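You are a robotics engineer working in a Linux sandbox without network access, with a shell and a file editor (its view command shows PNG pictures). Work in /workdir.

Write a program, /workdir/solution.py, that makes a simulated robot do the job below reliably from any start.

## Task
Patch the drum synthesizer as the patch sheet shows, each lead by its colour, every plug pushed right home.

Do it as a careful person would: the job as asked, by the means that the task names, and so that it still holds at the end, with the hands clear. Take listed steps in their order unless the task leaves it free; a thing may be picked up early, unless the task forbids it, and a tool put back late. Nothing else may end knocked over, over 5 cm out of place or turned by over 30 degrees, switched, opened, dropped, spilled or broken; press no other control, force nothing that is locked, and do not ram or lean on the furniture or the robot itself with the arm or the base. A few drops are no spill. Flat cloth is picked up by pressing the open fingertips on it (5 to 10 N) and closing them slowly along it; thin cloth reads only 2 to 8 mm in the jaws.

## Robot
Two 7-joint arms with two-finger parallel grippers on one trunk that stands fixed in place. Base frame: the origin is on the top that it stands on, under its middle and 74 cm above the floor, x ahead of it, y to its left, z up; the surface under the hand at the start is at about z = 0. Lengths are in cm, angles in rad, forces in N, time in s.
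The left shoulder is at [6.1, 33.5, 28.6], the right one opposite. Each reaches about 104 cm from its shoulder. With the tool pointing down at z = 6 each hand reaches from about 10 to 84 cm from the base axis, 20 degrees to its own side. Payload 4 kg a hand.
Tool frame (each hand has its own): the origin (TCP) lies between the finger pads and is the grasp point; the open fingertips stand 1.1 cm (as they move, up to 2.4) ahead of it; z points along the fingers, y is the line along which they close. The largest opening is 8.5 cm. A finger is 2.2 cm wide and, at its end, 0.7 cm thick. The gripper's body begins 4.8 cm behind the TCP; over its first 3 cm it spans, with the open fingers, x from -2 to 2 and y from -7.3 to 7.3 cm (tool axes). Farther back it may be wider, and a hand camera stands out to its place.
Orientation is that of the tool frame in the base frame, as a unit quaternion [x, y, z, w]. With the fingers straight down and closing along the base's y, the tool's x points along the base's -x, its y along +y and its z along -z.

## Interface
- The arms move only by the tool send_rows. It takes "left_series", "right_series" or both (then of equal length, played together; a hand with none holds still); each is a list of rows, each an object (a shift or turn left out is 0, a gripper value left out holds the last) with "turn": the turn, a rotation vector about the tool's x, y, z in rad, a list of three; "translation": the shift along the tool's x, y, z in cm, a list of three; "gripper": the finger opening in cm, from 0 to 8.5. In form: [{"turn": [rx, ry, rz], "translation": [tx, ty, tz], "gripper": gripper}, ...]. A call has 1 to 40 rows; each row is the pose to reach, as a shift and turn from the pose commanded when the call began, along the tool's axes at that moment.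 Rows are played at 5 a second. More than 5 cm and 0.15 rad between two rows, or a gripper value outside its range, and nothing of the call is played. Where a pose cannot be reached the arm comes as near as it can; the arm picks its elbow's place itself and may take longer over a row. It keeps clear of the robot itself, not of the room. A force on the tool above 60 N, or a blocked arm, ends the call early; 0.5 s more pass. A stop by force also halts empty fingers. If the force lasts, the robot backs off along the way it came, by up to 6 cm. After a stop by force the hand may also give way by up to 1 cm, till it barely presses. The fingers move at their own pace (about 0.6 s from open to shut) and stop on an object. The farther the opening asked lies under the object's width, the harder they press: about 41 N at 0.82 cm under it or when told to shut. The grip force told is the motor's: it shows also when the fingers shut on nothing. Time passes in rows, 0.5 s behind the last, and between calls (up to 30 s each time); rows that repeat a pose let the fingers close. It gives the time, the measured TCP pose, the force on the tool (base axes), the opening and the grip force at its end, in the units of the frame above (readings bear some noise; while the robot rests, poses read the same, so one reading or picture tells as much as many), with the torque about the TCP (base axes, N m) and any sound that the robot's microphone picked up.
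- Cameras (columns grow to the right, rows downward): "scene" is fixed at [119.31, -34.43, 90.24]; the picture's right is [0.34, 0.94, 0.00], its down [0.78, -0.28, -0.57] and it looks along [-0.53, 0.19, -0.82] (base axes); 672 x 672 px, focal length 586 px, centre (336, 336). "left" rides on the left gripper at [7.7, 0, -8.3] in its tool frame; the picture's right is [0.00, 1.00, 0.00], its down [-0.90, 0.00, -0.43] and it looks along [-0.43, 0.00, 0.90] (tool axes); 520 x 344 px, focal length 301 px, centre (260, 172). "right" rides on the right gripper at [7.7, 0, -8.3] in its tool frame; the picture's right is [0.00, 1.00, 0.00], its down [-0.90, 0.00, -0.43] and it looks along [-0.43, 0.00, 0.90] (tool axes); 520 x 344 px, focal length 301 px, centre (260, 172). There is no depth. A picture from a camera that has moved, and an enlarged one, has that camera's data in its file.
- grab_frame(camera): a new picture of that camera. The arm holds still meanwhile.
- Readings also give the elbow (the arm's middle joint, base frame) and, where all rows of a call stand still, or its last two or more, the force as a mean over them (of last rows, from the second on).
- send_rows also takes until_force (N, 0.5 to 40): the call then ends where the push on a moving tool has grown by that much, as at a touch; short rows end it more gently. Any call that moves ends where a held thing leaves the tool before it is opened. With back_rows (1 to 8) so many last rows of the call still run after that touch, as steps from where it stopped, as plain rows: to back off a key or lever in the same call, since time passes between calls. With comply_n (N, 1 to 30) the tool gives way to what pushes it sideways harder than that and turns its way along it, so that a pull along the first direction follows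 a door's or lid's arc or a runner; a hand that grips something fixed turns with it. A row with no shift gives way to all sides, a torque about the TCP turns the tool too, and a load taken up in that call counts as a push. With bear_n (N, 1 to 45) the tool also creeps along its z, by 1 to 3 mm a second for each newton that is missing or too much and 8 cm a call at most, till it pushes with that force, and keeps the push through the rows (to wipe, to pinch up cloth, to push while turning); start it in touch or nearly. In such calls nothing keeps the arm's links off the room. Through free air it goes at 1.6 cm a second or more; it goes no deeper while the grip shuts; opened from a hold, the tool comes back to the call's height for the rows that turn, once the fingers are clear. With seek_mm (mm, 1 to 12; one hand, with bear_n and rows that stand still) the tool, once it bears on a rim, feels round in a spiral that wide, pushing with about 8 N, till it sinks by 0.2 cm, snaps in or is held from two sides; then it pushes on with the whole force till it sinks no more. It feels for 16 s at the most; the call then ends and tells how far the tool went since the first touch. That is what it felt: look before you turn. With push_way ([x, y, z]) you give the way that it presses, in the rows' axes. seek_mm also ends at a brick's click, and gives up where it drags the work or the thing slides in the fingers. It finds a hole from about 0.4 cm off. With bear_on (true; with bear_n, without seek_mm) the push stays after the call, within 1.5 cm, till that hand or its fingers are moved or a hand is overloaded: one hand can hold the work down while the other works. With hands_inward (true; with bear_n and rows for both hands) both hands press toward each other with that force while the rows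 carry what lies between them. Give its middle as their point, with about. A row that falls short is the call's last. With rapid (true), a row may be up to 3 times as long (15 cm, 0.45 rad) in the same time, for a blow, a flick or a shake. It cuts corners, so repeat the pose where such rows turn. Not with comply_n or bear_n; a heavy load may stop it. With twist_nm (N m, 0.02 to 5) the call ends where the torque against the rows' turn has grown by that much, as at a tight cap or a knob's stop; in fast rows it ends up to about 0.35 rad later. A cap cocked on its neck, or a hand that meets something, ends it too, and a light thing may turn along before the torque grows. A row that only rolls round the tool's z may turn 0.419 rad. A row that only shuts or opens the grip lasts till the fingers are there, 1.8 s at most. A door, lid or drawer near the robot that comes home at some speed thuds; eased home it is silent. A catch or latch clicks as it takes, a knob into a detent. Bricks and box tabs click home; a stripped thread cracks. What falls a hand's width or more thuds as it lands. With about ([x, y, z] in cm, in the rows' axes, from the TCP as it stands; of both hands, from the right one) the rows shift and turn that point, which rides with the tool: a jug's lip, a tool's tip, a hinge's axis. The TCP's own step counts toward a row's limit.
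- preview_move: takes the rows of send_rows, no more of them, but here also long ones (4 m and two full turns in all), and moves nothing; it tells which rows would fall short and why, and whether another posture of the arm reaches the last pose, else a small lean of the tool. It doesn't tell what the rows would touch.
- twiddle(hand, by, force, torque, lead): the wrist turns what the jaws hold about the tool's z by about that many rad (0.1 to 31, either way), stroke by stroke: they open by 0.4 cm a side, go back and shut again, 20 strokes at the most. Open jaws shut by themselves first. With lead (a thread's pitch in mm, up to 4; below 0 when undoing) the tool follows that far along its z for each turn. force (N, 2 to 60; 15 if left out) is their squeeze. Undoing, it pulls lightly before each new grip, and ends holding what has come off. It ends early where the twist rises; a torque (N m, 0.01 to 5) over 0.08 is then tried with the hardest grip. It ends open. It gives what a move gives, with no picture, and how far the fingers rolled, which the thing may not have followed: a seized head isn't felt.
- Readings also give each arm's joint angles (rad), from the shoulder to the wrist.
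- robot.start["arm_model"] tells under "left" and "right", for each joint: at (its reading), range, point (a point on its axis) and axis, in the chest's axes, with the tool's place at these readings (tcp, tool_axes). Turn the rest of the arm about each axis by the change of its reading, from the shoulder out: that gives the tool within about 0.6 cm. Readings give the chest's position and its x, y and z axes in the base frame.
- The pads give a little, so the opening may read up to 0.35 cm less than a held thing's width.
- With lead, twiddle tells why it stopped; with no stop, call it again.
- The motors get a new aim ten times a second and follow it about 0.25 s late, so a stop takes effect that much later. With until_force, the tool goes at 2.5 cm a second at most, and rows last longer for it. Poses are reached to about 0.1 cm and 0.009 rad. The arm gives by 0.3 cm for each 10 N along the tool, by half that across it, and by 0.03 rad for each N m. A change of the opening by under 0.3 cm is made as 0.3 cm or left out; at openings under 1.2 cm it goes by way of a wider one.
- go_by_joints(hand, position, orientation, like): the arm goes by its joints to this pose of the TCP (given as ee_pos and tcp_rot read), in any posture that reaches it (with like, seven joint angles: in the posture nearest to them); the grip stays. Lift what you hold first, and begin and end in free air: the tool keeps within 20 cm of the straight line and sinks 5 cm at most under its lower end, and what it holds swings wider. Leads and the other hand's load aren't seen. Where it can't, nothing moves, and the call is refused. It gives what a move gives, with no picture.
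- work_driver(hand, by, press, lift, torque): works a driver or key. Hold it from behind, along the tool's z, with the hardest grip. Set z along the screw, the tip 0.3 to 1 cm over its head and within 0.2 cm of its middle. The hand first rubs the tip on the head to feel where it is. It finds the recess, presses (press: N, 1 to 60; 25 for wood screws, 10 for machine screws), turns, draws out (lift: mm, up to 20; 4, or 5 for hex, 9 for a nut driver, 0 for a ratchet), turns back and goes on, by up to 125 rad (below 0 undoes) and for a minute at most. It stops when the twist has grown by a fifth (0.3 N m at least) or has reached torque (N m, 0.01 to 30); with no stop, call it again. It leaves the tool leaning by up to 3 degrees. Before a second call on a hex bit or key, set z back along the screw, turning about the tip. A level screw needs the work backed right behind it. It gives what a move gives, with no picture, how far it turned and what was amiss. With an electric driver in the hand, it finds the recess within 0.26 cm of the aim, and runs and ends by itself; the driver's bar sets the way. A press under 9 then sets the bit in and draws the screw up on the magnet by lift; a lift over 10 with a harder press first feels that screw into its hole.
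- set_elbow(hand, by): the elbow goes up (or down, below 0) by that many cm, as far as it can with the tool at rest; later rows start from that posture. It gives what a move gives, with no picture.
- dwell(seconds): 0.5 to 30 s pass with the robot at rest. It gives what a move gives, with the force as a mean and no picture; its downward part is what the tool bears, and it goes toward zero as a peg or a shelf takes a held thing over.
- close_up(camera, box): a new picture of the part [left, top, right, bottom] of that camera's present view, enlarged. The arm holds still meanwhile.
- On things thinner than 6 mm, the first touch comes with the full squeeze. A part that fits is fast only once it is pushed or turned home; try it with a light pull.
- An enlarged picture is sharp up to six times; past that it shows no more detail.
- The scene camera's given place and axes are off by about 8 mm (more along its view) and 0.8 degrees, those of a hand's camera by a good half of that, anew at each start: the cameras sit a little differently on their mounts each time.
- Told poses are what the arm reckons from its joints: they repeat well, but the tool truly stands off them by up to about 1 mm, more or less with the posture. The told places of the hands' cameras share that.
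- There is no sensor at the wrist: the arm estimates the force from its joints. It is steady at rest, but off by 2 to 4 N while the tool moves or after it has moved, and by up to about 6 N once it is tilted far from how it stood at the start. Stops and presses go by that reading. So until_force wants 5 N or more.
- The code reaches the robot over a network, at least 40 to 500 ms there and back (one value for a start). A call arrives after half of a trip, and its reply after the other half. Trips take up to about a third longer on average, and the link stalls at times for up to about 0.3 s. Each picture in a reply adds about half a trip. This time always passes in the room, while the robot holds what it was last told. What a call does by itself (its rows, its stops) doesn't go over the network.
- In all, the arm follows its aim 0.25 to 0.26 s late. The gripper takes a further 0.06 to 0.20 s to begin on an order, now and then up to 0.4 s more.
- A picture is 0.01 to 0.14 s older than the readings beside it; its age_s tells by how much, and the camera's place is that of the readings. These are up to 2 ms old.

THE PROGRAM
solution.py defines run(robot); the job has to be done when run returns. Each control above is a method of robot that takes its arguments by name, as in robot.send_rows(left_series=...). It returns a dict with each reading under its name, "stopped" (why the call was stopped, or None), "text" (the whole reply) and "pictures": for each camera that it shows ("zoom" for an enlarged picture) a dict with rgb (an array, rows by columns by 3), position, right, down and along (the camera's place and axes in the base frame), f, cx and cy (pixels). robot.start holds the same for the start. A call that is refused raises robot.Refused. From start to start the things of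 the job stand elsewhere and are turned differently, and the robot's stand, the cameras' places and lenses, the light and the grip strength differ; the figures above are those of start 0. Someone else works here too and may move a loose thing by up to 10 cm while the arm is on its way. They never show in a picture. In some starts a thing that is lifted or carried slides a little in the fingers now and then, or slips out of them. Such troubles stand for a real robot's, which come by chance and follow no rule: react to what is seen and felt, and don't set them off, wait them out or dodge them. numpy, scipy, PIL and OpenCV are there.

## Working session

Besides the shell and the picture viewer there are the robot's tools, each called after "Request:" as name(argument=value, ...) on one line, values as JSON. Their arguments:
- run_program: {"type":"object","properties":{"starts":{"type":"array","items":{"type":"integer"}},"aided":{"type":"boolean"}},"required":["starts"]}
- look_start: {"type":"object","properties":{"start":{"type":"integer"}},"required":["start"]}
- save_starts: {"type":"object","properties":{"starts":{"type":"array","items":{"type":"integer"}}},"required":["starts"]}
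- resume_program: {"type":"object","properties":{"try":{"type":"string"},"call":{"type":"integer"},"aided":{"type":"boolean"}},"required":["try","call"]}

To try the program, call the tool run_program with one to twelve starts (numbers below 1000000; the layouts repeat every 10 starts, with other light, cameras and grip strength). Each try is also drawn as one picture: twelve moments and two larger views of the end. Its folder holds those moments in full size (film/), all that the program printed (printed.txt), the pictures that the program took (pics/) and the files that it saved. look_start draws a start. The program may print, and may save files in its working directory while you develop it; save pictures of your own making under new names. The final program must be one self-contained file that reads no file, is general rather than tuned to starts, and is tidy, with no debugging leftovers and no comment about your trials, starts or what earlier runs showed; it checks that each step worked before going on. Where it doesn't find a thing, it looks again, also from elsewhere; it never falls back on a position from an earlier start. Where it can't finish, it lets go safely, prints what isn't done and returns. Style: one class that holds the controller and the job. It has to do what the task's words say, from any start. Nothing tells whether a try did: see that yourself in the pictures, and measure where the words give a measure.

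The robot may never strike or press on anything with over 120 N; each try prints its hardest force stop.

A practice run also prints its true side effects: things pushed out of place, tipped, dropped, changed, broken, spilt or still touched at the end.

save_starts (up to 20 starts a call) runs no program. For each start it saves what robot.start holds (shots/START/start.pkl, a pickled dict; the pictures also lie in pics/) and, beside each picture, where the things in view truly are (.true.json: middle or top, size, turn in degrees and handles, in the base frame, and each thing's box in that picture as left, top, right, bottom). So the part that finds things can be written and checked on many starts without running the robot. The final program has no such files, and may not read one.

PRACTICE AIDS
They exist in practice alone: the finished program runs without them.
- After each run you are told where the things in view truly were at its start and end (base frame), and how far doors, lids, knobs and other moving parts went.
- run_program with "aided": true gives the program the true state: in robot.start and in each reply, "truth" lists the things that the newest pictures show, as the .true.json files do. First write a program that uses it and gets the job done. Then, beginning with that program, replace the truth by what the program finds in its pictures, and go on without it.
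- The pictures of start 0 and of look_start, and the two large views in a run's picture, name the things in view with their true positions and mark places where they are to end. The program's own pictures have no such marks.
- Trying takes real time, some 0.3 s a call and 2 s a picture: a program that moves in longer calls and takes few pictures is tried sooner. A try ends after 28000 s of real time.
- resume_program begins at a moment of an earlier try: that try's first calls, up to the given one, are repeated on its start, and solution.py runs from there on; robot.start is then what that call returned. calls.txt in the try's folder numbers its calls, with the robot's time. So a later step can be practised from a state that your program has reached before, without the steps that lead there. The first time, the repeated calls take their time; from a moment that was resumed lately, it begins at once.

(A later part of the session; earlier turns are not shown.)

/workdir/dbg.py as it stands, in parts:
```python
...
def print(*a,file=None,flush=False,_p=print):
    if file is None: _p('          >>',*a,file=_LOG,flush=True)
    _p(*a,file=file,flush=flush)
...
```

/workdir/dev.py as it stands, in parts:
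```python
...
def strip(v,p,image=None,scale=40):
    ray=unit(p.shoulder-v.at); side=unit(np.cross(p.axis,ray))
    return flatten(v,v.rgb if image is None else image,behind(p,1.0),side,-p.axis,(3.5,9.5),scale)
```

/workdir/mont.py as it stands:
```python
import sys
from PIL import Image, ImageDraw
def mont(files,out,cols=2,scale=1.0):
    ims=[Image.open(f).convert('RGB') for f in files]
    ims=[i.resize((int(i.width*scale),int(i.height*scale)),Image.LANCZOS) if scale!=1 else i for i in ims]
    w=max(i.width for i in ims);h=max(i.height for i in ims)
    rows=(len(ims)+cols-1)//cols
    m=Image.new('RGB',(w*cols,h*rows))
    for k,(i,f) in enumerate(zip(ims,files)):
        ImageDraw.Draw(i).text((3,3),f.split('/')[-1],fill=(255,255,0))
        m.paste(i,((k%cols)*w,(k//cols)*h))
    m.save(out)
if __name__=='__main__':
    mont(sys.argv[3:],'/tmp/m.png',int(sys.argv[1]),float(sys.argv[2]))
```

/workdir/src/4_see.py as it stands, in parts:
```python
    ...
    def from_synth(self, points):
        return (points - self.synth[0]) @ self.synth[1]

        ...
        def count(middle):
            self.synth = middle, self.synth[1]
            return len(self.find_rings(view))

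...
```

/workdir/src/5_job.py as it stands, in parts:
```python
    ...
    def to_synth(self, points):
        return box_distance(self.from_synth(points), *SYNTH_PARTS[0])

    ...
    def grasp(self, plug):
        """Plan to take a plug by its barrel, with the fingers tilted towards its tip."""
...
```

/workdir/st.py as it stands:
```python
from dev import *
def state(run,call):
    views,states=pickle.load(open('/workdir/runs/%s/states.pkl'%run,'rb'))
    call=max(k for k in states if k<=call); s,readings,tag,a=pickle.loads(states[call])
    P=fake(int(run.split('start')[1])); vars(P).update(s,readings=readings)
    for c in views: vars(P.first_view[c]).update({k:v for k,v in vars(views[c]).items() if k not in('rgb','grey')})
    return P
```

View /workdir/runs/032_start62/film.png

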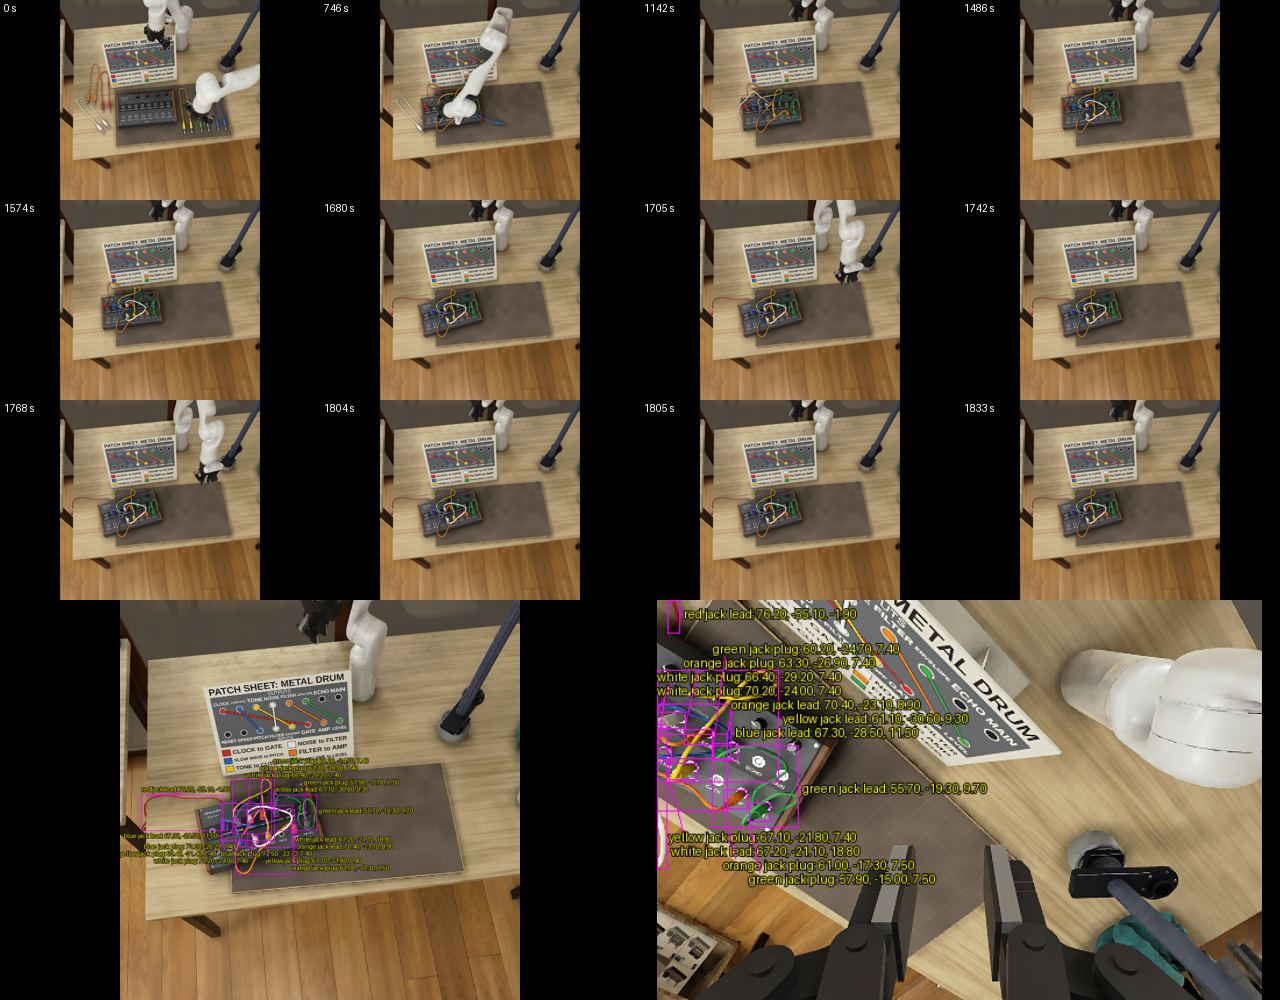

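```bash
cd /workdir && cat pics.py | head -20; python3 pics.py 032_start62 160 206; grep -nE 'hoist|pop|FORCE|TRACK|>>|STOCK' runs/032_start62/log.txt | cut -c1-130 | sed -n 1,60p
```

```text
import sys,glob,json,os
run,a,b=sys.argv[1],float(sys.argv[2]),float(sys.argv[3])
calls=[l.split() for l in open(f'/workdir/runs/{run}/calls.txt') if l[:1].isdigit() or l[:1]==' ']
T=[float(c[1]) for c in calls if c[3] in('grab_frame','close_up')]
F=[f for f in sorted(glob.glob(f'/workdir/runs/{run}/pics/*.png'),key=lambda f:int(os.path.basename(f).split('_')[0])) if not os.path.basename(f).startswith('000_')]
print(' '.join(f for f,t in zip(F,T) if a<=t<=b and (len(sys.argv)<5 or any(k in f for k in sys.argv[4:]))))
/workdir/runs/032_start62/pics/117_scene.png /workdir/runs/032_start62/pics/118_zoom.png /workdir/runs/032_start62/pics/119_scene.png /workdir/runs/032_start62/pics/120_zoom.png /workdir/runs/032_start62/pics/121_scene.png /workdir/runs/032_start62/pics/122_scene.png /workdir/runs/032_start62/pics/123_zoom.png /workdir/runs/032_start62/pics/143_scene.png /workdir/runs/032_start62/pics/144_zoom.png /workdir/runs/032_start62/pics/145_scene.png /workdir/runs/032_start62/pics/146_scene.png /workdir/runs/032_start62/pics/147_zoom.png /workdir/runs/032_start62/pics/148_zoom.png /workdir/runs/032_start62/pics/149_zoom.png /workdir/runs/032_start62/pics/150_zoom.png /workdir/runs/032_start62/pics/151_zoom.png
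27:          >> The red lead: the hand met something.
31:          >> The red lead: the fingers did not close on the barrel.
33:  97   169 TRACK moved [0.01 0.   0.  ] 0.0
34:  99   169 STOCK 1
36: 102   169 hoist
38: 111   192    FORCE 16 after leap [-12.   4.  22.]
39:          >> The red lead: the arm fell short.
41: 113   196    FORCE 14 after leap [-17.  -9.  10.]
42: 114   199    FORCE 23 after leap [-12.   4.  21.]
44: 121   204 TRACK moved [ 5.91 -6.79  0.  ] 3.3
160: 447   746 TRACK moved [0.03 0.26 0.  ] -0.3
202:          >> The red lead: no plug was found within reach.
204: 562   945 TRACK moved [ 0.03 -0.02  0.  ] 0.5
205: 564   945 STOCK 9
236:          >> The white lead: no plug was found within reach.
244:          >> The white lead: no plug was found within reach.
246: 702  1199 TRACK moved [0.06 0.03 0.  ] 0.0
247: 704  1199 STOCK 10
249: 707  1199 hoist
251: 717  1230    heard None pop tip 3.01  [-1.6  4.2  9.2] w0.32
253:          >> The white lead: the plug has to be taken anew.
257: 730  1286 TRACK moved [-0.26 -0.11  0.  ] -1.0
305:          >> The red lead: no plug was found within reach.
312:          >> The red lead: no plug was found within reach.
314: 897  1573 TRACK moved [0.09 0.   0.  ] -0.3
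315: 899  1573 STOCK 11
317: 902  1573 hoist
319: 912  1597    heard None pop tip 2.96  [-13.7   4.2   9.2] w1.33
321:          >> The red lead: the hand met something.
324: 926  1635 TRACK moved [1.98 0.88 0.  ] 8.5
330:          >> The red lead: no plug was found within reach.
332: 955  1679 TRACK moved [-0. -0.  0.] 0.0
333: 957  1679 STOCK 10
338:          >> The red lead: no plug was found within reach.
343:          >> The red lead: no plug was found within reach.
345:1001  1741 TRACK moved [ 0. -0.  0.] 0.0
346:1003  1741 STOCK 10
351:          >> The red lead: no plug was found within reach.
356:          >> The red lead: no plug was found within reach.
358:1047  1804 TRACK moved [-0.  0.  0.] 0.0
359:1049  1804 STOCK 10
361:1053  1804 TRACK moved [ 0. -0.  0.] 0.0
362:1055  1804 STOCK 10
367:          >> Not done: red.
```

```bash
cd /workdir && cat > t40.py <<'E'
from st import *
for s in range(60,70):
    P=state('032_start%d'%s,24); out=[]
    for c in ('red','orange','white','yellow'):
        L=sorted(P.loose[c],key=lambda p:P.to_synth(p.shoulder))
        f=lambda x:'%.1f'%x.cost if x else '-'
        out.append(c[0]+' '+' '.join('(%.1f,%.0f) %s'%(*P.from_synth(p.shoulder)[:2],f(P.grasp(p))) for p in L))
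    print(s,' | '.join(out))
    print('    ',[l.split('=====')[1].strip()[:60] for l in open(f'runs/032_start{s}/log.txt') if '===== red' in l][:3])
E
timeout 500 python3 t40.py
```

```text
60 r (-24.4,-5) 0.2 (-28.7,-4) 0.2 | o (-28.7,14) 0.2 (-32.8,14) 0.2 | w (-34.9,-9) 0.2 (-39.0,-7) 0.2 | y (21.4,-12) 1.5 (25.6,-12) 0.3
     ['red 4 free [-28.7  -4.4  -6. ]@268,0 s1.00 [-24.4  -4.5  -6.', 'red 5  [-30.1  -6.2  -6. ]@234,0 s1.00']
61 r (-21.5,6) - (-25.6,6) - | o (-35.2,-3) 1.6 (-37.9,1) 3.6 | w (-35.7,16) - (-39.9,17) - | y (21.5,-12) 2.1 (25.8,-12) 0.5
     ['red 0 free [-21.5   5.6  -6.1]@269,0 s1.00 [-25.6   5.5  -6.', 'red 1  [-27.6   8.2  -6.1]@221,0 s1.00']
62 r (-22.5,6) 0.8 (-26.7,6) 0.2 | o (-31.4,11) 0.2 (-35.7,12) 0.2 | w (-24.0,-5) 0.4 (-27.5,-8) 0.9 | y (21.5,-12) 1.4 (25.8,-12) 0.4
     ['red 0 free [-26.7   5.9  -6. ]@271,0 s1.00 [-22.5   6.1  -6.', 'red 1  [-21.1  -3.7  -6. ]@253,0 s1.00', 'red 1  [-21.4  -3.8  -6. ]@254,0 s1.00']
63 r (-25.7,-7) 0.9 (-29.3,-5) 0.2 | o (-29.3,6) 0.2 (-33.5,5) 0.3 | w (-36.3,15) 0.2 (-40.6,16) 0.4 | y (21.6,-12) 1.4 (25.8,-12) 0.3
     ['red 2 free [-29.3  -5.   -6. ]@236,0 s1.00 [-25.8  -7.4  -6.', 'red 3  [-25.4  -6.   -6. ]@241,0 s1.00']
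64 r (-22.2,7) 1.4 (-26.5,7) 0.2 | o (-33.4,7) - (-37.3,5) - | w (-25.6,-3) 3.2 (-29.0,-6) - | y (21.6,-12) 1.4 (25.8,-12) 0.3
     ['red 0 free [-26.5   7.1  -6. ]@269,0 s1.00 [-22.2   7.1  -6.', 'red 1  [-26.2   5.8  -6. ]@211,0 s1.00']
65 r (-21.5,13) 0.7 (-25.7,13) 0.3 | o (-31.1,-6) 0.3 (-35.2,-7) 0.4 | w (-36.4,10) 0.2 (-40.6,10) 0.3 | y (21.5,-12) 1.4 (25.8,-12) 0.4
     ['red 0 free [-25.7  12.8  -6. ]@270,0 s1.00 [-21.5  12.8  -6.', 'red 1  [-30.5   2.4  -6. ]@207,0 s0.98']
66 r (-21.6,0) 1.4 (-25.8,0) 0.2 | o (-32.0,-4) 0.5 (-35.7,-6) 1.3 | w (-36.4,6) 0.2 (-41.0,6) 0.3 | y (21.4,-12) 1.5 (25.7,-12) 0.3
     ['red 0 free [-25.8   0.5  -6. ]@270,0 s1.00 [-21.6   0.4  -6.', 'red 1  [-20.8  -4.   -6. ]@254,0 s0.98']
67 r (-21.6,6) 1.1 (-25.8,6) 0.2 | o (-32.5,6) 0.8 (-35.8,4) 1.3 | w (-32.8,-6) 0.4 (-36.9,-7) 1.2 | y (21.5,-12) 1.5 (25.7,-12) 0.4
     ['red 0 free [-21.6   6.5  -6.1]@270,0 s1.00 [-25.8   6.5  -6.', 'red 1  [-21.   -1.9  -6.1]@252,0 s0.96']
68 r (-21.4,5) 1.7 (-25.6,5) 0.2 | o (-28.8,16) 0.2 (-33.1,16) 0.2 | w (-34.6,-5) 0.3 (-38.6,-6) 0.7 | y (21.5,-12) 1.4 (25.8,-12) 0.3
     ['red 0 free [-25.6   5.1  -6. ]@270,0 s1.00 [-21.4   5.1  -6.', 'red 1  [-21.6  -1.1  -6. ]@250,0 s1.00', 'red 1  [-32.1   7.9  -6. ]@200,0 s0.96']
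69 r (-23.7,-3) - (-27.9,-3) - | o (-23.6,9) - (-27.9,9) - | w (-36.0,-7) - (-40.3,-7) - | y (21.6,-12) 2.2 (25.8,-12) 0.5
     ['red 4 free [-22.8  -2.7  -6. ]@286,0 s1.00 [-27.8  -3.3  -6.', 'red 5  [-23.9  20.5  -6. ]@152,0 s0.87']
```

```bash
cd /workdir && P=runs/032_start62/pics; python3 mont.py 3 0.9 $P/122_scene.png $P/123_zoom.png $P/146_scene.png $P/144_zoom.png $P/148_zoom.png $P/149_zoom.png; sed -n 100,116p runs/032_start62/calls.txt | cut -c1-120
```

```text
100 170.2 s grab_frame
101 170.3 s grab_frame
102 170.5 s close_up
103 173.0 s go_by_joints
104 175.4 s go_by_joints
105 179.6 s send_rows
106 180.4 s send_rows
107 182.5 s send_rows
108 183.5 s send_rows
109 185.2 s send_rows
110 191.4 s send_rows
111 192.2 s go_by_joints
112 192.9 s send_rows
113 195.9 s go_by_joints
114 198.6 s go_by_joints
115 200.1 s send_rows
116 201.6 s send_rows
```

View /tmp/m.png

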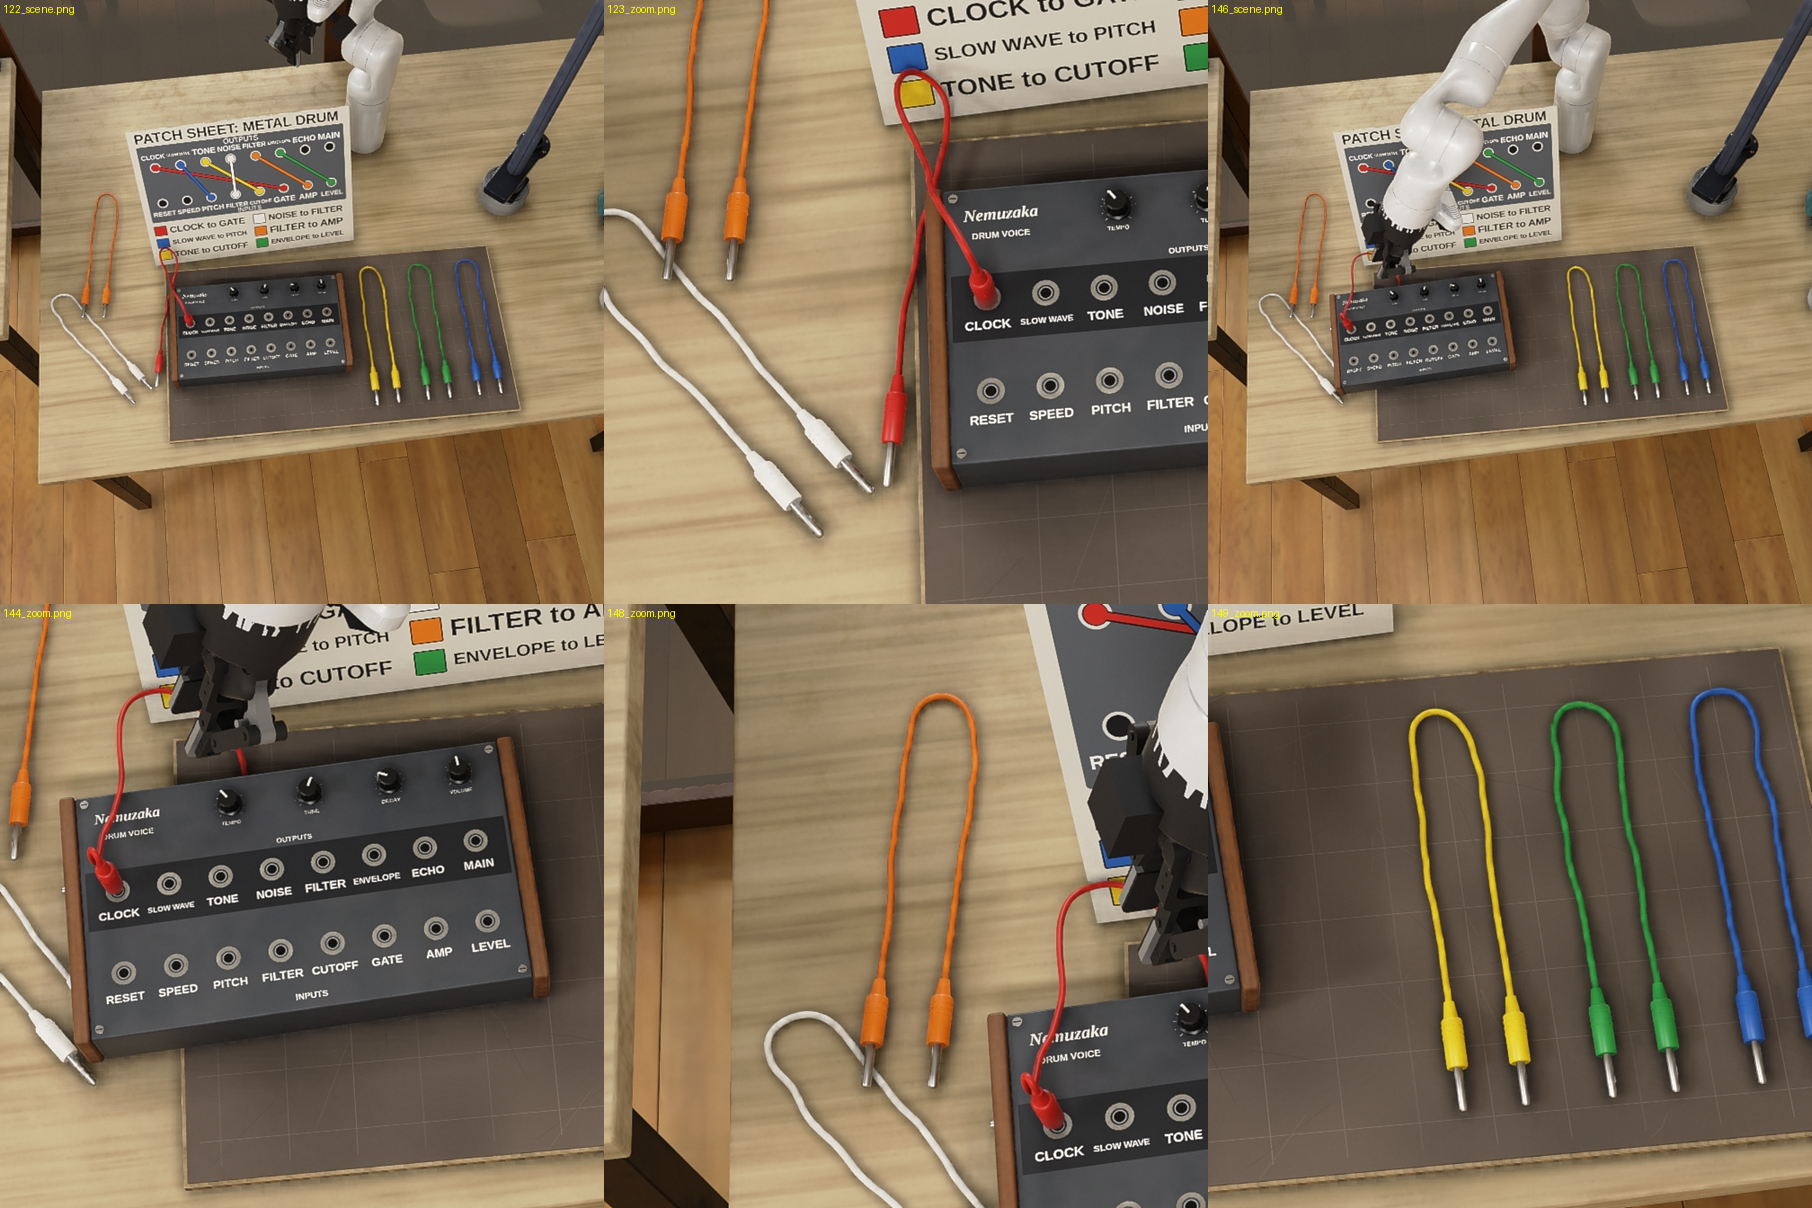

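```bash
cd /workdir; awk '/=====/{blk=$0; n=0; bad=0; buf=""} {buf=buf "\n" $0} 1{ }' /dev/null; python3 - <<'E'
import re
for s in (61,64):
    T=open(f'/workdir/runs/032_start{s}/log.txt').read()
    print('#####',s)
    for b in re.split(r'(?m)^(?=.*=====)',T)[1:]:
        if '>>' in b and 'All leads' not in b or 'hoist' in b or 'lay_down' in b:
            for l in b.splitlines():
                if re.search('=====|examine|grasp|>>|hoist|nipped|letgo|FORCE|pop|lay_down|TRACK',l): print(re.sub(r' q \[.*','',l)[:125])
E
```

```text
##### 61
  23    25 ===== red 0 free [-21.5   5.6  -6.1]@269,0 s1.00 [-25.6   5.5  -6.1]@269,0 s1.00
  27    36 examine [-21.3   5.7  -6.1]@269,-1 s1.06 off 0.2 cable 15 
  27    36 grasp left cost 3.1 tilt 40 skew -44 roll 0 open 3.6 at 8
  34    51 nipped w0.28
  35    56 lay_down
  38    73 letgo [-19. -14.  -4.] 156
  44    82 examine [-29.9  -6.1  -6. ]@158,-10 s1.04 off 4.3 cable 15 
  44    82 grasp left cost 0.2 tilt 27 skew 0 roll 0 open 2.4 at 1
  74   142 letgo [-13.   2.   4.] 300
 209   383 ===== white 4 free [-35.8  15.9  -6.1]@261,0 s1.00 [-39.9  16.5  -6.1]@262,0 s0.98
 214   394 examine [-35.4  16.   -6.1]@260,-1 s1.00 off 0.4 cable 12 
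 214   394 grasp left cost 6.7 tilt 50 skew -121 roll 0 open 4.8 at 7
 221   406 nipped w0.28
 222   411 lay_down
 224   417    FORCE 25 after leap [20. 16. 17.]
          >> The white lead: the arm met something.
 226   421 lay_down
 230   427    FORCE 25 after leap [22.  2. 10.]
 302   572 ===== yellow 5  [ 19.8 -11.7  -4.9]@266,0 s0.99
 306   578 examine [ 19.5 -11.8  -4.8]@267,2 s1.15 off 0.3 cable 12 
 306   578 grasp left cost 3.3 tilt 50 skew -24 roll 0 open 2.9 at 10
 314   597 nipped w0.28
 315   602 lay_down
 317   612 letgo [26. 11. -3.] 276
 323   620 examine [29.5  0.8 -4.9]@308,-2 s1.11 off 2.5 cable 8 
 323   620 grasp left cost 0.2 tilt 28 skew 0 roll -0 open 2.4 at 2
 361   682 letgo [-6.  2.  4.] 270
 416   779 ===== white 7  [-39.9  16.5  -6.1]@262,0 s0.98
 421   787 examine: none; guess [-39.9  16.5  -6.1]@262,0 s0.98 
 430   798 examine [19.8  9.3 -4.1]@312,14 s1.05 off 3.6 cable 15 
 430   798 grasp left cost 1.0 tilt 20 skew -50 roll -0 open 2.6 at 6
          >> The white lead: the fingers did not close on the cable.
 443   823 ===== white 7  [17.8 11.9 -4.9]@128,0 s0.82
 448   832 examine [19.6  8.7 -4.2]@303,13 s1.05 off 3.7 cable 15 
 448   832 grasp left cost 1.2 tilt 20 skew -50 roll -0 open 2.4 at 7
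          >> The white lead: the fingers did not close on the cable.
 462   860 TRACK moved [ 0.07 -0.04  0.  ] 0.0
 467   860 ===== white 7  [-1.6  0.9  0.7]@273,0 s0.80
 467   860 hoist
 476   878    heard None pop tip 3.01  [-1.7  2.3  9.2] w1.32
 520   995 letgo [-2. -4.  4.] 285
 526  1006 ===== white 7 
 534  1016 examine [29.2  1.8 -4.8]@288,3 s1.08 off 0.5 cable 15 
 534  1016 grasp left cost 0.3 tilt 33 skew 8 roll 0 open 2.7 at 2
          >> The white lead: the plug slipped out of the fingers.
 585  1119 TRACK moved [ 0.02 -0.    0.  ] 0.0
 708  1352 ===== blue 9 free [ 41.8 -12.   -4.9]@270,0 s1.00 [ 46.  -12.   -4.9]@269,0 s1.00
 713  1358 examine [ 41.3 -12.3  -4.8]@270,2 s1.11 off 0.6 cable 8 
 713  1358 grasp left cost 2.0 tilt 53 skew 15 roll 0 open 3.1 at 2
          >> The blue lead: it is out of reach.
 749  1430 lay_down
 753  1442 letgo [ 27. -12.   0.] 264
 846  1610 ===== white 11  [-2.7  1.1  0.7]@219,0 s0.96
 850  1616 examine [-2.8  1.2  0.8]@214,-10 s0.98 off 0.2 cable 15 
 850  1616 grasp left cost 0.8 tilt 19 skew 3 roll -8 open 2.7 at 2
          >> The white lead: the plug has to be taken anew.
 871  1649 lay_down
 876  1663 letgo [ 33. -12.  -3.] 324
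##### 64
 105   227 ===== orange 2 free [-33.4   7.1  -6. ]@296,0 s0.95 [-37.3   5.4  -6. ]@293,0 s0.93
 110   242 examine [-32.9   7.3  -6. ]@297,0 s1.09 off 0.5 cable 15 
 110   242 grasp right cost 4.6 tilt 60 skew -50 roll 0 open 4.1 at 8
 118   260 nipped w0.33
 119   266 lay_down
 121   277 letgo [-25.  13.  -4.] 225
 127   290 examine [-29.2   5.2  -6. ]@241,-3 s1.10 off 3.1 cable 9 
 127   290 grasp right cost 0.1 tilt 27 skew 0 roll 0 open 2.4 at 2
 161   363 letgo [3. 3. 4.] 346
 166   374 ===== orange 3  [-36.4   2.6  -6. ]@169,0 s0.98
 171   387 examine [-35.8   2.7  -5.8]@167,-11 s1.09 off 0.6 cable 8 
 171   387 grasp right cost 0.9 tilt 31 skew -5 roll -16 open 2.7 at 2
          >> The orange lead: the fingers did not close on the barrel.
 227   507 ===== white 4 free [-29.4  -4.7  -6. ]@298,0 s1.00 [-26.4  -2.7  -6. ]@297,0 s0.99
 232   522 examine [-25.9  -2.5  -6. ]@298,-1 s1.03 off 0.4 cable 15 
 232   522 grasp right cost 2.2 tilt 40 skew -48 roll -0 open 4.1 at 7
 239   538 nipped w0.33
 240   544 lay_down
 242   554 letgo [-30.  12.  -4.] 226
 248   566 examine [-35.9   6.1  -6. ]@218,-4 s1.04 off 0.4 cable 15 
 248   566 grasp right cost 0.1 tilt 33 skew 0 roll -0 open 2.4 at 1
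 283   647 letgo [-2.  4.  3.] 121
 288   659 ===== white 5  [-30.2  -0.2  -6. ]@202,0 s1.00
 293   671 examine [-29.8   0.1  -5.7]@198,-13 s0.98 off 0.6 cable 15 
 293   671 grasp right cost 0.4 tilt 31 skew 0 roll -0 open 2.4 at 2
          >> The white lead: the plug slipped out of the fingers.
 364   834 ===== white 5  [-8.3 -1.9  0.7]@147,0 s0.95
 374   864 examine [-5.2 -3.9  1.3]@327,10 s1.01 off 3.7 cable 15 
 374   864 grasp right cost 1.7 tilt 40 skew -88 roll 0 open 2.8 at 7
          >> The white lead: something is under the fingers.
 387   900 TRACK moved [ 0.03 -0.02  0.  ] 0.0
 392   900 ===== white 5  [-5.2 -3.9  0.7]@327,0 s0.91
 392   900 hoist
 401   926    heard None pop tip 2.94  [-0.9  3.3  9.1] w1.32
 409   962 TRACK moved [-0.36 -0.17  0.  ] -1.0
 431  1014 letgo [-1. -4.  4.] 347
```

```bash
cd /workdir && awk '$1>=526 && $1<=590 || /white lead: the plug slipped/' runs/032_start61/log.txt | cut -c1-150 | sed -E 's/stopped in row 3 \(right hand\)|stopped in row 3 \(left hand\)|; the commanded pose is now t.?//g'; echo; awk '$1>=288 && $1<=364 || /white lead: the plug slipped/' runs/032_start64/log.txt | cut -c1-150;  echo; awk '$1>=713 && $1<=753' runs/032_start61/log.txt | cut -c1-150
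```

```text
 526  1006 ===== white 7 
 526  1006 rest
 534  1016 examine [29.2  1.8 -4.8]@288,3 s1.08 off 0.5 cable 15 
 534  1016 grasp left cost 0.3 tilt 33 skew 8 roll 0 open 2.7 at 2 q [ 1.   0.6  0.5  1.8  0.1  1.3 -2.6]
 542  1028   held b53 s1.25 B[0.53 2.43] y0.00 sc0.42 w1.35 | exp b60 s1.50 B[0.24 2.43] 
 544  1034   held b56 s1.48 B[0.42 2.43] y-0.00 sc0.42 w1.32 | exp b53 s1.25 B[0.53 2.43] 
 544  1034 stand_up
 545  1034    route vias 1
 557  1054   held b20 s1.47 B[0.14 2.43] y0.00 sc0.44 w1.32 | exp b31 s1.48 B[0.42 2.43] 
 557  1054 insert 3 yaw 270 cost 1.1
 562  1060   held b10 s1.61 B[0.13 2.43] y0.00 sc0.38 w1.32 | exp b20 s1.47 B[0.14 2.43] 
 564  1064    stop touch 6  tip 0.09  [-1.9  2.9  7.1] w1.32
 565  1081    bear15 None  tip -0.86 z? [-1.6  3.5  6.2] w1.32
 567  1082   held b14 s1.74 B[0.18 2.43] y0.00 sc0.34 w1.32 | exp b10 s1.61 B[0.13 2.43] 
 568  1084 sweep
 572  1094    stop touch 6  tip -0.86  [-1.6  2.7  6.3] w1.32
 573  1096    bear20 None  tip -2.04 z? [-1.8  3.1  5.1] w1.32
 574  1098    bear28 None  tip -4.07 z? [-1.9  2.9  3.1] w1.35
 575  1100    bear36 None  tip -4.25 z? [-1.9  2.9  2.9] w1.35
 576  1102    bear2 None  tip -3.97 z? [-1.7  2.7  3.2] w1.35
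 576  1102 push_neck
          >> The white lead: the plug slipped out of the fingers.
 581  1110 rest
 585  1119 TRACK moved [ 0.02 -0.    0.  ] 0.0
 587  1119 STOCK 7

 288   659 ===== white 5  [-30.2  -0.2  -6. ]@202,0 s1.00
 288   659    route vias 1
 293   671 examine [-29.8   0.1  -5.7]@198,-13 s0.98 off 0.6 cable 15 
 293   671 grasp right cost 0.4 tilt 31 skew 0 roll -0 open 2.4 at 2 q [-0.1  1.2  0.   0.6  0.2  0.9 -0.4]
 301   685   held b46 s1.45 B[-0.16  2.43] y-0.00 sc0.44 w1.32 | exp b46 s1.50 B[-0.14  2.43] 
 303   691   held b46 s1.47 B[-0.21  2.43] y-0.00 sc0.37 w1.32 | exp b46 s1.45 B[-0.16  2.43] 
 303   691 stand_up
 304   691    route vias 1
 318   723   held b18 s1.60 B[-0.44  2.43] y0.00 sc0.44 w1.32 | exp b19 s1.47 B[-0.21  2.43] 
 318   723 insert 11 yaw 346 cost 1.5
 323   733   held b18 s1.72 B[-0.67  2.43] y0.00 sc0.39 w1.32 | exp b18 s1.60 B[-0.44  2.43] 
 325   740    stop touch 6  tip -1.19  [-0.6 -3.6  5.6] w1.32
 326   743    bear20 None  tip -2.72 z? [-0.7 -3.6  4.1] w1.32
 327   745    bear28 None  tip -2.77 z? [-0.7 -3.6  4. ] w1.32
 328   747    bear36 None  tip -3.75 z? [-0.8 -3.6  3. ] w1.32
 329   750    bear2 None  tip -3.67 z? [-0.8 -3.5  3.1] w1.32
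 329   750 push_neck
 333   759    bear30 None  tip -2.91 z? [-0.4 -3.7  5.9] w0.85
 334   762    bear45 None  tip -3.03 z? [-0.3 -3.8  5.8] w0.85
 335   764    bear2 None  tip -3.00 z? [-0.4 -3.7  5.8] w0.85
 340   772   held b18 s1.36 B[-0.79  2.43] y0.00 sc0.35 w1.32 | exp b18 s1.50 B[-0.67  2.43] 
 341   774 sweep
 345   786    stop touch 6  tip -0.27  [-0.4 -3.6  6.2] w1.32
 346   800    bear15 stopped in row 3 (right hand): it sank and bears again, or is held from two sides; the commanded pose is now t  tip -3.73 z? [-1.
 347   803    bear20 None  tip -3.83 z? [-1.8 -4.2  2.7] w1.32
 348   806    bear28 None  tip -3.83 z? [-1.8 -4.3  2.6] w1.32
 349   808    bear36 None  tip -3.83 z? [-1.8 -4.3  2.6] w1.32
 350   810    bear2 None  tip -3.77 z? [-1.7 -4.1  2.7] w1.32
 350   810 push_neck
 354   819    bear30 None  tip -6.23 z? [-0.7 -3.7  2.6] w0.33
 355   821    bear45 None  tip -6.27 z? [-0.7 -3.8  2.6] w0.28
 356   824    bear2 None  tip -6.23 z? [-0.7 -3.5  2.6] w0.35
          >> The white lead: the plug slipped out of the fingers.
 364   834 ===== white 5  [-8.3 -1.9  0.7]@147,0 s0.95

 713  1358 examine [ 41.3 -12.3  -4.8]@270,2 s1.11 off 0.6 cable 8 
 713  1358 grasp left cost 2.0 tilt 53 skew 15 roll 0 open 3.1 at 2 q [ 1.1  0.7  0.4  2.4  0.3  0.9 -2.8]
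 722  1371   held b37 s1.49 B[-0.23  2.43] y0.00 sc0.48 w1.32 | exp b39 s1.50 B[-0.24  2.43] 
 724  1376   held b36 s1.61 B[-0.34  2.43] y0.00 sc0.51 w1.32 | exp b37 s1.49 B[-0.23  2.43] 
 724  1376 stand_up
 725  1376    route vias 1
 737  1397   held b16 s1.52 B[-0.43  2.43] y0.00 sc0.51 w1.32 | exp b17 s1.61 B[-0.34  2.43] 
 737  1397 insert 10 yaw 270 cost 0.7
 741  1403   held b25 s1.75 B[-0.53  2.43] y0.00 sc0.48 w1.32 | exp b16 s1.52 B[-0.43  2.43] 
 743  1407    stop touch 6  tip -0.15  [-5.8 -4.8  6.6] w1.32
 744  1424    bear15 None  tip -0.81 z? [-6.  -4.2  5.9] w1.32
 746  1426   held b-1 s1.91 B[-0.89  2.43] y0.00 sc0.46 w1.32 | exp b25 s1.75 B[-0.53  2.43] 
 747  1430 stand_up
 749  1430 lay_down
 753  1442    stop touch 7  tip -5.91  [ 27.1 -12.    0. ] w1.32
 753  1442 letgo [ 27. -12.   0.] 264
```

```bash
cd /workdir && python3 - <<'E'
import re,glob
n=0;hard=0
for f in sorted(glob.glob('runs/024_*/log.txt')+glob.glob('runs/032_*/log.txt')):
    T=open(f).read()
    for b in re.split(r'(?m)^(?=.*(?:=====|reseat))',T)[1:]:
        seq=[]
        for l in b.splitlines():
            m=re.search(r'bear(\d+) .*?(snap)? tip (-?[\d.]+).*w([\d.]+)',l)
            if m and m[1]!='2': seq.append('%s:%.1f%s%s'%(m[1],float(m[3]),'*' if 'snap' in l else '','' if float(m[4])>1.2 else '(w%s)'%m[4]))
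            elif 'touch 6' in l and 'tip' in l: seq.append('| t%.1f'%float(re.search(r'tip (-?[\d.]+)',l)[1]))
            elif re.search(r' (push_neck|sweep|stand_up)$',l): seq.append({'push_neck':'NECK','sweep':'SW','stand_up':'SU'}[l.split()[-1]])
            elif ' held b' in l and seq: seq.append(l.split()[3])
            elif '>>' in l: seq.append('>>'+l.split(':')[-1][-22:])
        n+=1
        if 'NECK' in seq or 'SW' in seq or seq.count('SU')>1: print(f[5:8],f[14:16],b.split()[0],b.split()[3] if '=====' in b else 'RESEAT',' '.join(seq)[:330])
print(n)
E
sed -n '/def fit_held/,/^    def stands_in/p' src/4_see.py | head -70; sed -n '/def outline_score/,/^    def /p' src/4_see.py | head -40
```

```text
024 50 385 orange SU b18 b18 | t-1.2 20:-2.5 28:-2.8 36:-3.0 NECK 30:-2.7(w0.80) 45:-3.0(w0.84) b17 SW | t-1.3 20:-2.0 28:-2.7 36:-2.9 NECK 30:-2.6(w0.80) 45:-2.9(w0.88) b19 SW | t-0.2 15:-2.0 20:-2.5 28:-2.8 36:-3.0 NECK 30:-2.6(w0.76) 45:-3.0(w0.84) b21 SW | t-0.0 15:-1.9 20:-2.0 28:-3.0* 32:-3.0
024 50 612 blue SU b21 b22 20:-2.7 28:-2.8 36:-2.8 NECK 30:-2.8(w0.80) 45:-2.9*(w0.84) 45:-3.0(w0.84)
024 50 689 RESEAT NECK 30:-2.6(w0.84) 45:-3.0(w0.88)
024 50 725 RESEAT SW 20:-2.7 28:-2.8 36:-3.2 NECK 30:-2.8(w0.80) 45:-3.3*(w0.84) 45:-3.3(w0.84) >>All leads are patched.
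024 51 391 white SU b23 b17 | t0.1 15:-0.2 b40 SU b25 b13 | t0.1 15:-0.1 b32 SU b29 b30 | t-0.9 20:-1.6 28:-1.8 36:-3.2* 36:-3.7
024 51 654 blue SU b13 b23 | t-0.4 15:-0.7 20:-0.8 28:-1.4 36:-4.0 NECK 30:-5.3(w0.41) 45:-5.3(w0.29) b43 >> has to be taken anew.
024 52 348 blue SU b21 b39 SU b22 b23 | t-1.1 20:-2.0 28:-3.0* 32:-3.1
024 52 410 white SU b24 b26 | t-0.2 15:-1.8 20:-1.9 28:-2.0 36:-2.8 NECK 30:-2.6(w0.75) 45:-3.3*(w0.85) 45:-3.3(w0.85)
024 53 506 blue SU b53 b52 | t-0.1 15:-0.4 20:-0.5 28:-0.8 36:-3.9 NECK >>ed out of the fingers.
024 55 299 yellow SU b33 b34 | t-1.2 20:-2.6 28:-2.7 36:-2.9 NECK 30:-2.7(w0.77) 45:-3.0(w0.83) b34 SW | t-1.3 20:-2.0 28:-3.0* 32:-3.1
024 55 363 yellow SU b44 b41 | t-0.2 15:-0.5 20:-0.8 28:-1.3 36:-4.2 NECK >>ed out of the fingers.
024 55 501 orange SU b18 b20 | t-0.2 15:-0.4 20:-0.4 28:-0.4 36:-3.2 NECK >>ed out of the fingers.
024 55 621 orange SU b22 b22 | t-0.1 15:-2.1 20:-2.2 28:-2.8 36:-2.9 NECK 30:-2.6(w0.67) 45:-3.2(w0.83) b27 SW | t-0.0 15:-2.0 20:-2.7 28:-2.7 36:-3.4* 36:-3.4
024 55 1108 RESEAT NECK 30:-2.7(w0.61) 45:-2.7(w0.61)
024 55 1119 RESEAT NECK 30:-2.6(w0.35) 45:-2.6(w0.35)
024 55 1129 RESEAT NECK 30:-2.4(w0.35) 45:-2.5(w0.35)
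024 55 1139 RESEAT NECK 30:-2.6(w0.67) 45:-3.3(w0.88)
024 55 1174 RESEAT NECK 30:-2.6(w0.67) 45:-3.1(w0.83)
024 55 1212 RESEAT SW | t0.4 | t-1.1 20:-1.2 28:-1.2 36:-1.4 NECK 30:-2.7(w0.77) 45:-3.0(w0.83) b22 SW | t1.8 | t1.4 15:1.4(w0.67) b12 >> has to be taken anew.
024 55 1308 green SU b24 b25 | t0.6 15:-0.0 b19 SW | t0.2 | t0.3 15:-1.7 20:-2.8* 32:-2.8
024 55 1378 RESEAT NECK 30:-2.3(w0.45) 45:-2.4(w0.45)
024 55 1389 RESEAT NECK 30:-2.5(w0.72) 45:-3.1(w0.88)
024 55 1400 RESEAT NECK 30:-2.8(w0.80) 45:-2.9(w0.83)
024 55 1437 RESEAT NECK 30:-2.4(w0.48) 45:-2.4(w0.48)
024 55 1493 RESEAT NECK 30:-4.2 45:-4.8 30:-2.8(w0.91) 45:-2.9(w0.96) >> yellow, green, white.
024 56 503 blue SU b31 b38 | t-0.1 15:-1.0 20:-1.2 28:-2.0 36:-2.8 NECK 30:-2.8(w0.76) 45:-3.0(w0.80) b38 SW | t-0.1 15:-1.9 20:-1.9 28:-2.0 36:-3.0* 36:-3.0
024 56 644 RESEAT NECK 30:-2.4(w0.71) 45:-2.5(w0.71) >>All leads are patched.
024 57 284 yellow SU b29 b25 | t-0.1 15:-1.6 20:-1.8 28:-1.9 36:-2.8 NECK 30:-2.9*(w0.72) 32:-3.2(w0.80)
024 58 242 orange SU b17 b12 | t-0.0 15:-0.5 20:-1.4 28:-4.1 36:-4.3 NECK >>ed out of the fingers.
024 58 378 blue SU b24 b25 | t0.2 15:-2.1 20:-2.8 28:-2.9 36:-3.2 NECK 30:-2.6(w0.81) 45:-3.0(w0.84) b27 SW 20:-2.8 28:-3.0* 32:-3.0
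024 58 678 white SU b19 b11 | t0.0 15:-0.7 20:-0.7 28:-0.7 36:-2.4 NECK 30:-4.8* 32:-5.3
024 58 751 RESEAT NECK 30:-2.8(w0.76) 45:-3.1(w0.76) >>All leads are patched.
024 59 104 orange SU b29 b30 | t-1.2 20:-2.4 28:-2.6 36:-2.7 NECK 30:-2.7(w0.72) 45:-3.0(w0.84) b27 SW | t-0.1 15:-1.8 20:-1.9 28:-2.8* 32:-3.0
024 59 335 white SU b18 b35 SU b18 b18 20:-3.1* 32:-3.6
024 59 585 blue SU b21 b22 20:-2.0 28:-2.9 36:-2.9 NECK 30:-2.9(w0.80) 45:-3.1(w0.84) b22 SW | t-0.7 20:-2.1 28:-3.1* 32:-3.1 >>All leads are patched.
032 60 184 red SU b19 b21 | t-1.1 20:-2.0 28:-2.8 36:-2.9 NECK 30:-2.7(w0.72) 45:-2.8(w0.76) b23 SW | t-1.2 20:-1.9 28:-2.9 36:-3.2* 36:-3.2
032 60 427 blue SU b24 b24 20:-2.5 28:-2.7 36:-3.0 NECK 30:-2.6(w0.80) 45:-3.0(w0.84) b25 SW | t-1.3 20:-2.8 28:-2.8 36:-2.9 NECK 30:-2.7(w0.80) 45:-3.0(w0.84) b27 SW | t-1.3 20:-3.1* 32:-3.1
032 61 241 yellow SU b20 b11 | t-0.0 15:-0.4 b37 SU b21 b19 20:-3.2* 32:-3.2
032 61 467 white SU b25 b35 | t-0.2 15:-0.5 b14 SU b16 b16 20:-1.9 28:-3.0* 32:-3.0
032 61 526 white SU b20 b10 | t0.1 15:-0.9 b14 SW | t-0.9 20:-2.0 28:-4.1 36:-4.2 NECK >>ed out of the fingers.
032 61 630 green SU b19 b10 | t0.0 15:-0.2 b8 SW | t-0.3 15:-0.9 b30 SU b25 b19 | t-0.1 15:-0.9 20:-1.0 28:-1.0 36:-1.1 NECK 30:-4.8* 32:-4.8
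032 61 708 blue SU b16 b25 | t-0.1 15:-0.8 b-1 SU >> it is out of reach.
032 62 350 yellow SU b23 b51 SU b24 b26 | t-0.2 15:-2.1 20:-3.1* 32:-3.1
032 62 459 blue SU b21 b23 | t-0.3 15:-1.7 20:-1.8 28:-1.9 36:-2.4 NECK 30:-2.9(w0.80) 45:-3.4*(w0.83) 45:-3.4(w0.83)
032 62 732 white SU b36 b43 | t-0.2 15:-1.6 20:-1.9 28:-2.1 36:-2.4 NECK 30:-2.5(w0.80) 45:-3.5*(w0.80) 45:-3.5(w0.80)
032 63 289 white SU b25 b25 20:-2.6 28:-2.7 36:-2.8 NECK 30:-2.8(w0.84) 45:-3.0(w0.84) b23 SW | t0.0 15:-1.8 20:-2.5 28:-3.0* 32:-3.1
032 64 288 white SU b18 b18 | t-1.2 20:-2.7 28:-2.8 36:-3.8 NECK 30:-2.9(w0.85) 45:-3.0(w0.85) b18 SW | t-0.3 15:-3.7 20:-3.8 28:-3.8 36:-3.8 NECK 30:-6.2(w0.33) 45:-6.3(w0.28) >>ed out of the fingers.
032 64 576 blue SU b23 b27 | t-1.2 20:-2.8 28:-2.8 36:-3.9 NECK 30:-3.2(w0.85) 45:-3.2(w0.85) b29 SW | t-0.2 15:-2.7 20:-2.9 28:-2.9 36:-3.6 NECK 30:-3.0(w0.85) 45:-3.2(w0.85) b32 SW | t-0.3 15:-1.2 b49 SU b29 b37 20:-2.7 28:-2.8 36:-2.8 NECK 30:-2.8(w0.80) 45:-3.1(w0.85) b37 SW 20:-2.7 28:-2.8 36:-3.4 NECK 30:-2.9(w0.80) 45:-3.0(w0.85) b38 SW 
032 65 398 yellow SU b28 b30 | t-1.1 20:-1.9 28:-2.0 36:-3.0 NECK 30:-3.0*(w0.85) 32:-3.0(w0.85)
032 65 447 yellow SU b54 b57 | t-1.2 20:-2.1 28:-2.9 36:-3.0 NECK 30:-2.7(w0.88) 45:-3.0*(w0.88) 45:-3.0(w0.88)
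032 65 613 RESEAT NECK 30:-2.6(w0.71) 45:-3.3(w0.88) >>All leads are patched.
032 66 591 RESEAT NECK 30:-2.8(w0.80) 45:-2.9(w0.84)
032 66 627 RESEAT SW 20:-2.8 28:-3.1* 32:-3.1 >>All leads are patched.
032 68 259 white SU b19 b27 | t-0.2 15:-0.7 b4 SU b4 b5 | t-1.2 20:-2.8 28:-3.1* 32:-3.2
349
    def fit_held(self, expected, play=0.4):
        """The plug between the fingers, in the tool frame; it may have slid from where it is expected by about play."""
        def unpack(x):
            axis = np.stack([np.sin(x[:, 0]), 0 * x[:, 0], np.cos(x[:, 0])], -1)
            return pinch + x[:, 1:2] * axis + x[:, 2:3] * np.cross([0, 1, 0], axis) + x[:, 3:] * [0, 1, 0], axis

        def score(x, steps):
            shoulder, axis = unpack(x)
            doubt = np.hypot(length((x - [slant, place, 0, 0]) / [0.15, play, 0.2, 0.3]), 1)
            return self.edge_score(view, expected.colour, p + shoulder @ R.T, axis @ R.T, steps) - 0.022 * doubt

        (p, R), slant, place = self.pose(), self.slant(expected), self.grip_place(expected)
        pinch, view = behind(expected, place), self.picture(self.hand, p + R @ [0.5, 0, TIP], 10 + play)
        x = np.column_stack(grid(slant + np.arange(-36, 37, 6) * DEG, place + np.arange(-3, 3.6, 0.12), (-0.4, 0, 0.4), [0]))
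        x = x[score(x, (0.08, 0.16)).argmax()]
        x, value = maximise(lambda x: score(x, (0.03, 0.06, 0.12)), x, [0.1, 0.2, 0.25, 0.05], self.rng, 10, 200)
        (shoulder,), (axis,) = unpack(x[None])
        shoulder = shoulder + BLOOM * unit(shoulder - self.mount[self.hand][0])
        return make_plug(expected.colour, shoulder * [1, 0, 1], axis, value)

    @staticmethod
    def slant(held):
        """The angle from the fingers to the held plug, towards the camera's side."""
        return np.arctan2(held.axis[0], held.axis[2])

    @staticmethod
    def grip_place(held):
        """How far behind its shoulder the held plug comes out from between the pads."""
        x, _, z = held.axis
        return max((held.shoulder[2] - TIP) / max(z, 1e-3) if z > 0 else -9,
                   (np.sign(x) * held.shoulder[0] - PAD) / max(abs(x), 1e-3))

    def may_hold_plug(self, view, points, colour):
        """False far from the work, and where the sheet, an arm or a seated plug of this colour shows."""
        at = self.from_synth(points)
        good = (abs(at[:, 0]) < 65) & (at[:, 1] > -30) & (at[:, 1] < 55)
        way = points[:, None] + np.linspace(0, 1, 150)[:, None] * (view.at - points)[:, None]
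        good &= self.sheet_distance(way).min(1) > 0.3
        if view.camera == 'scene':
            good &= rod_distance(way, self.links(HANDS[0]) + self.links(HANDS[1])).min(1) > -1
        for jack in self.seated.intersection(self.patch.get(colour, ())):
            good &= length(way - self.on_synth(JACKS[jack]) - 1.8 * UP).min(1) > 1.8
        return good

    def sheet_distance(self, points):
        at = (points - self.sheet[0]) @ self.sheet[1]
        sin, cos = np.sin(SHEET_LEAN), np.cos(SHEET_LEAN)
        block = box_distance(at, [-SHEET_SIZE[0] / 2, 0, -5], [SHEET_SIZE[0] / 2, 17, SHEET_SIZE[1] * cos])
        return np.maximum(block, at[..., 2] * sin - at[..., 1] * cos)
```

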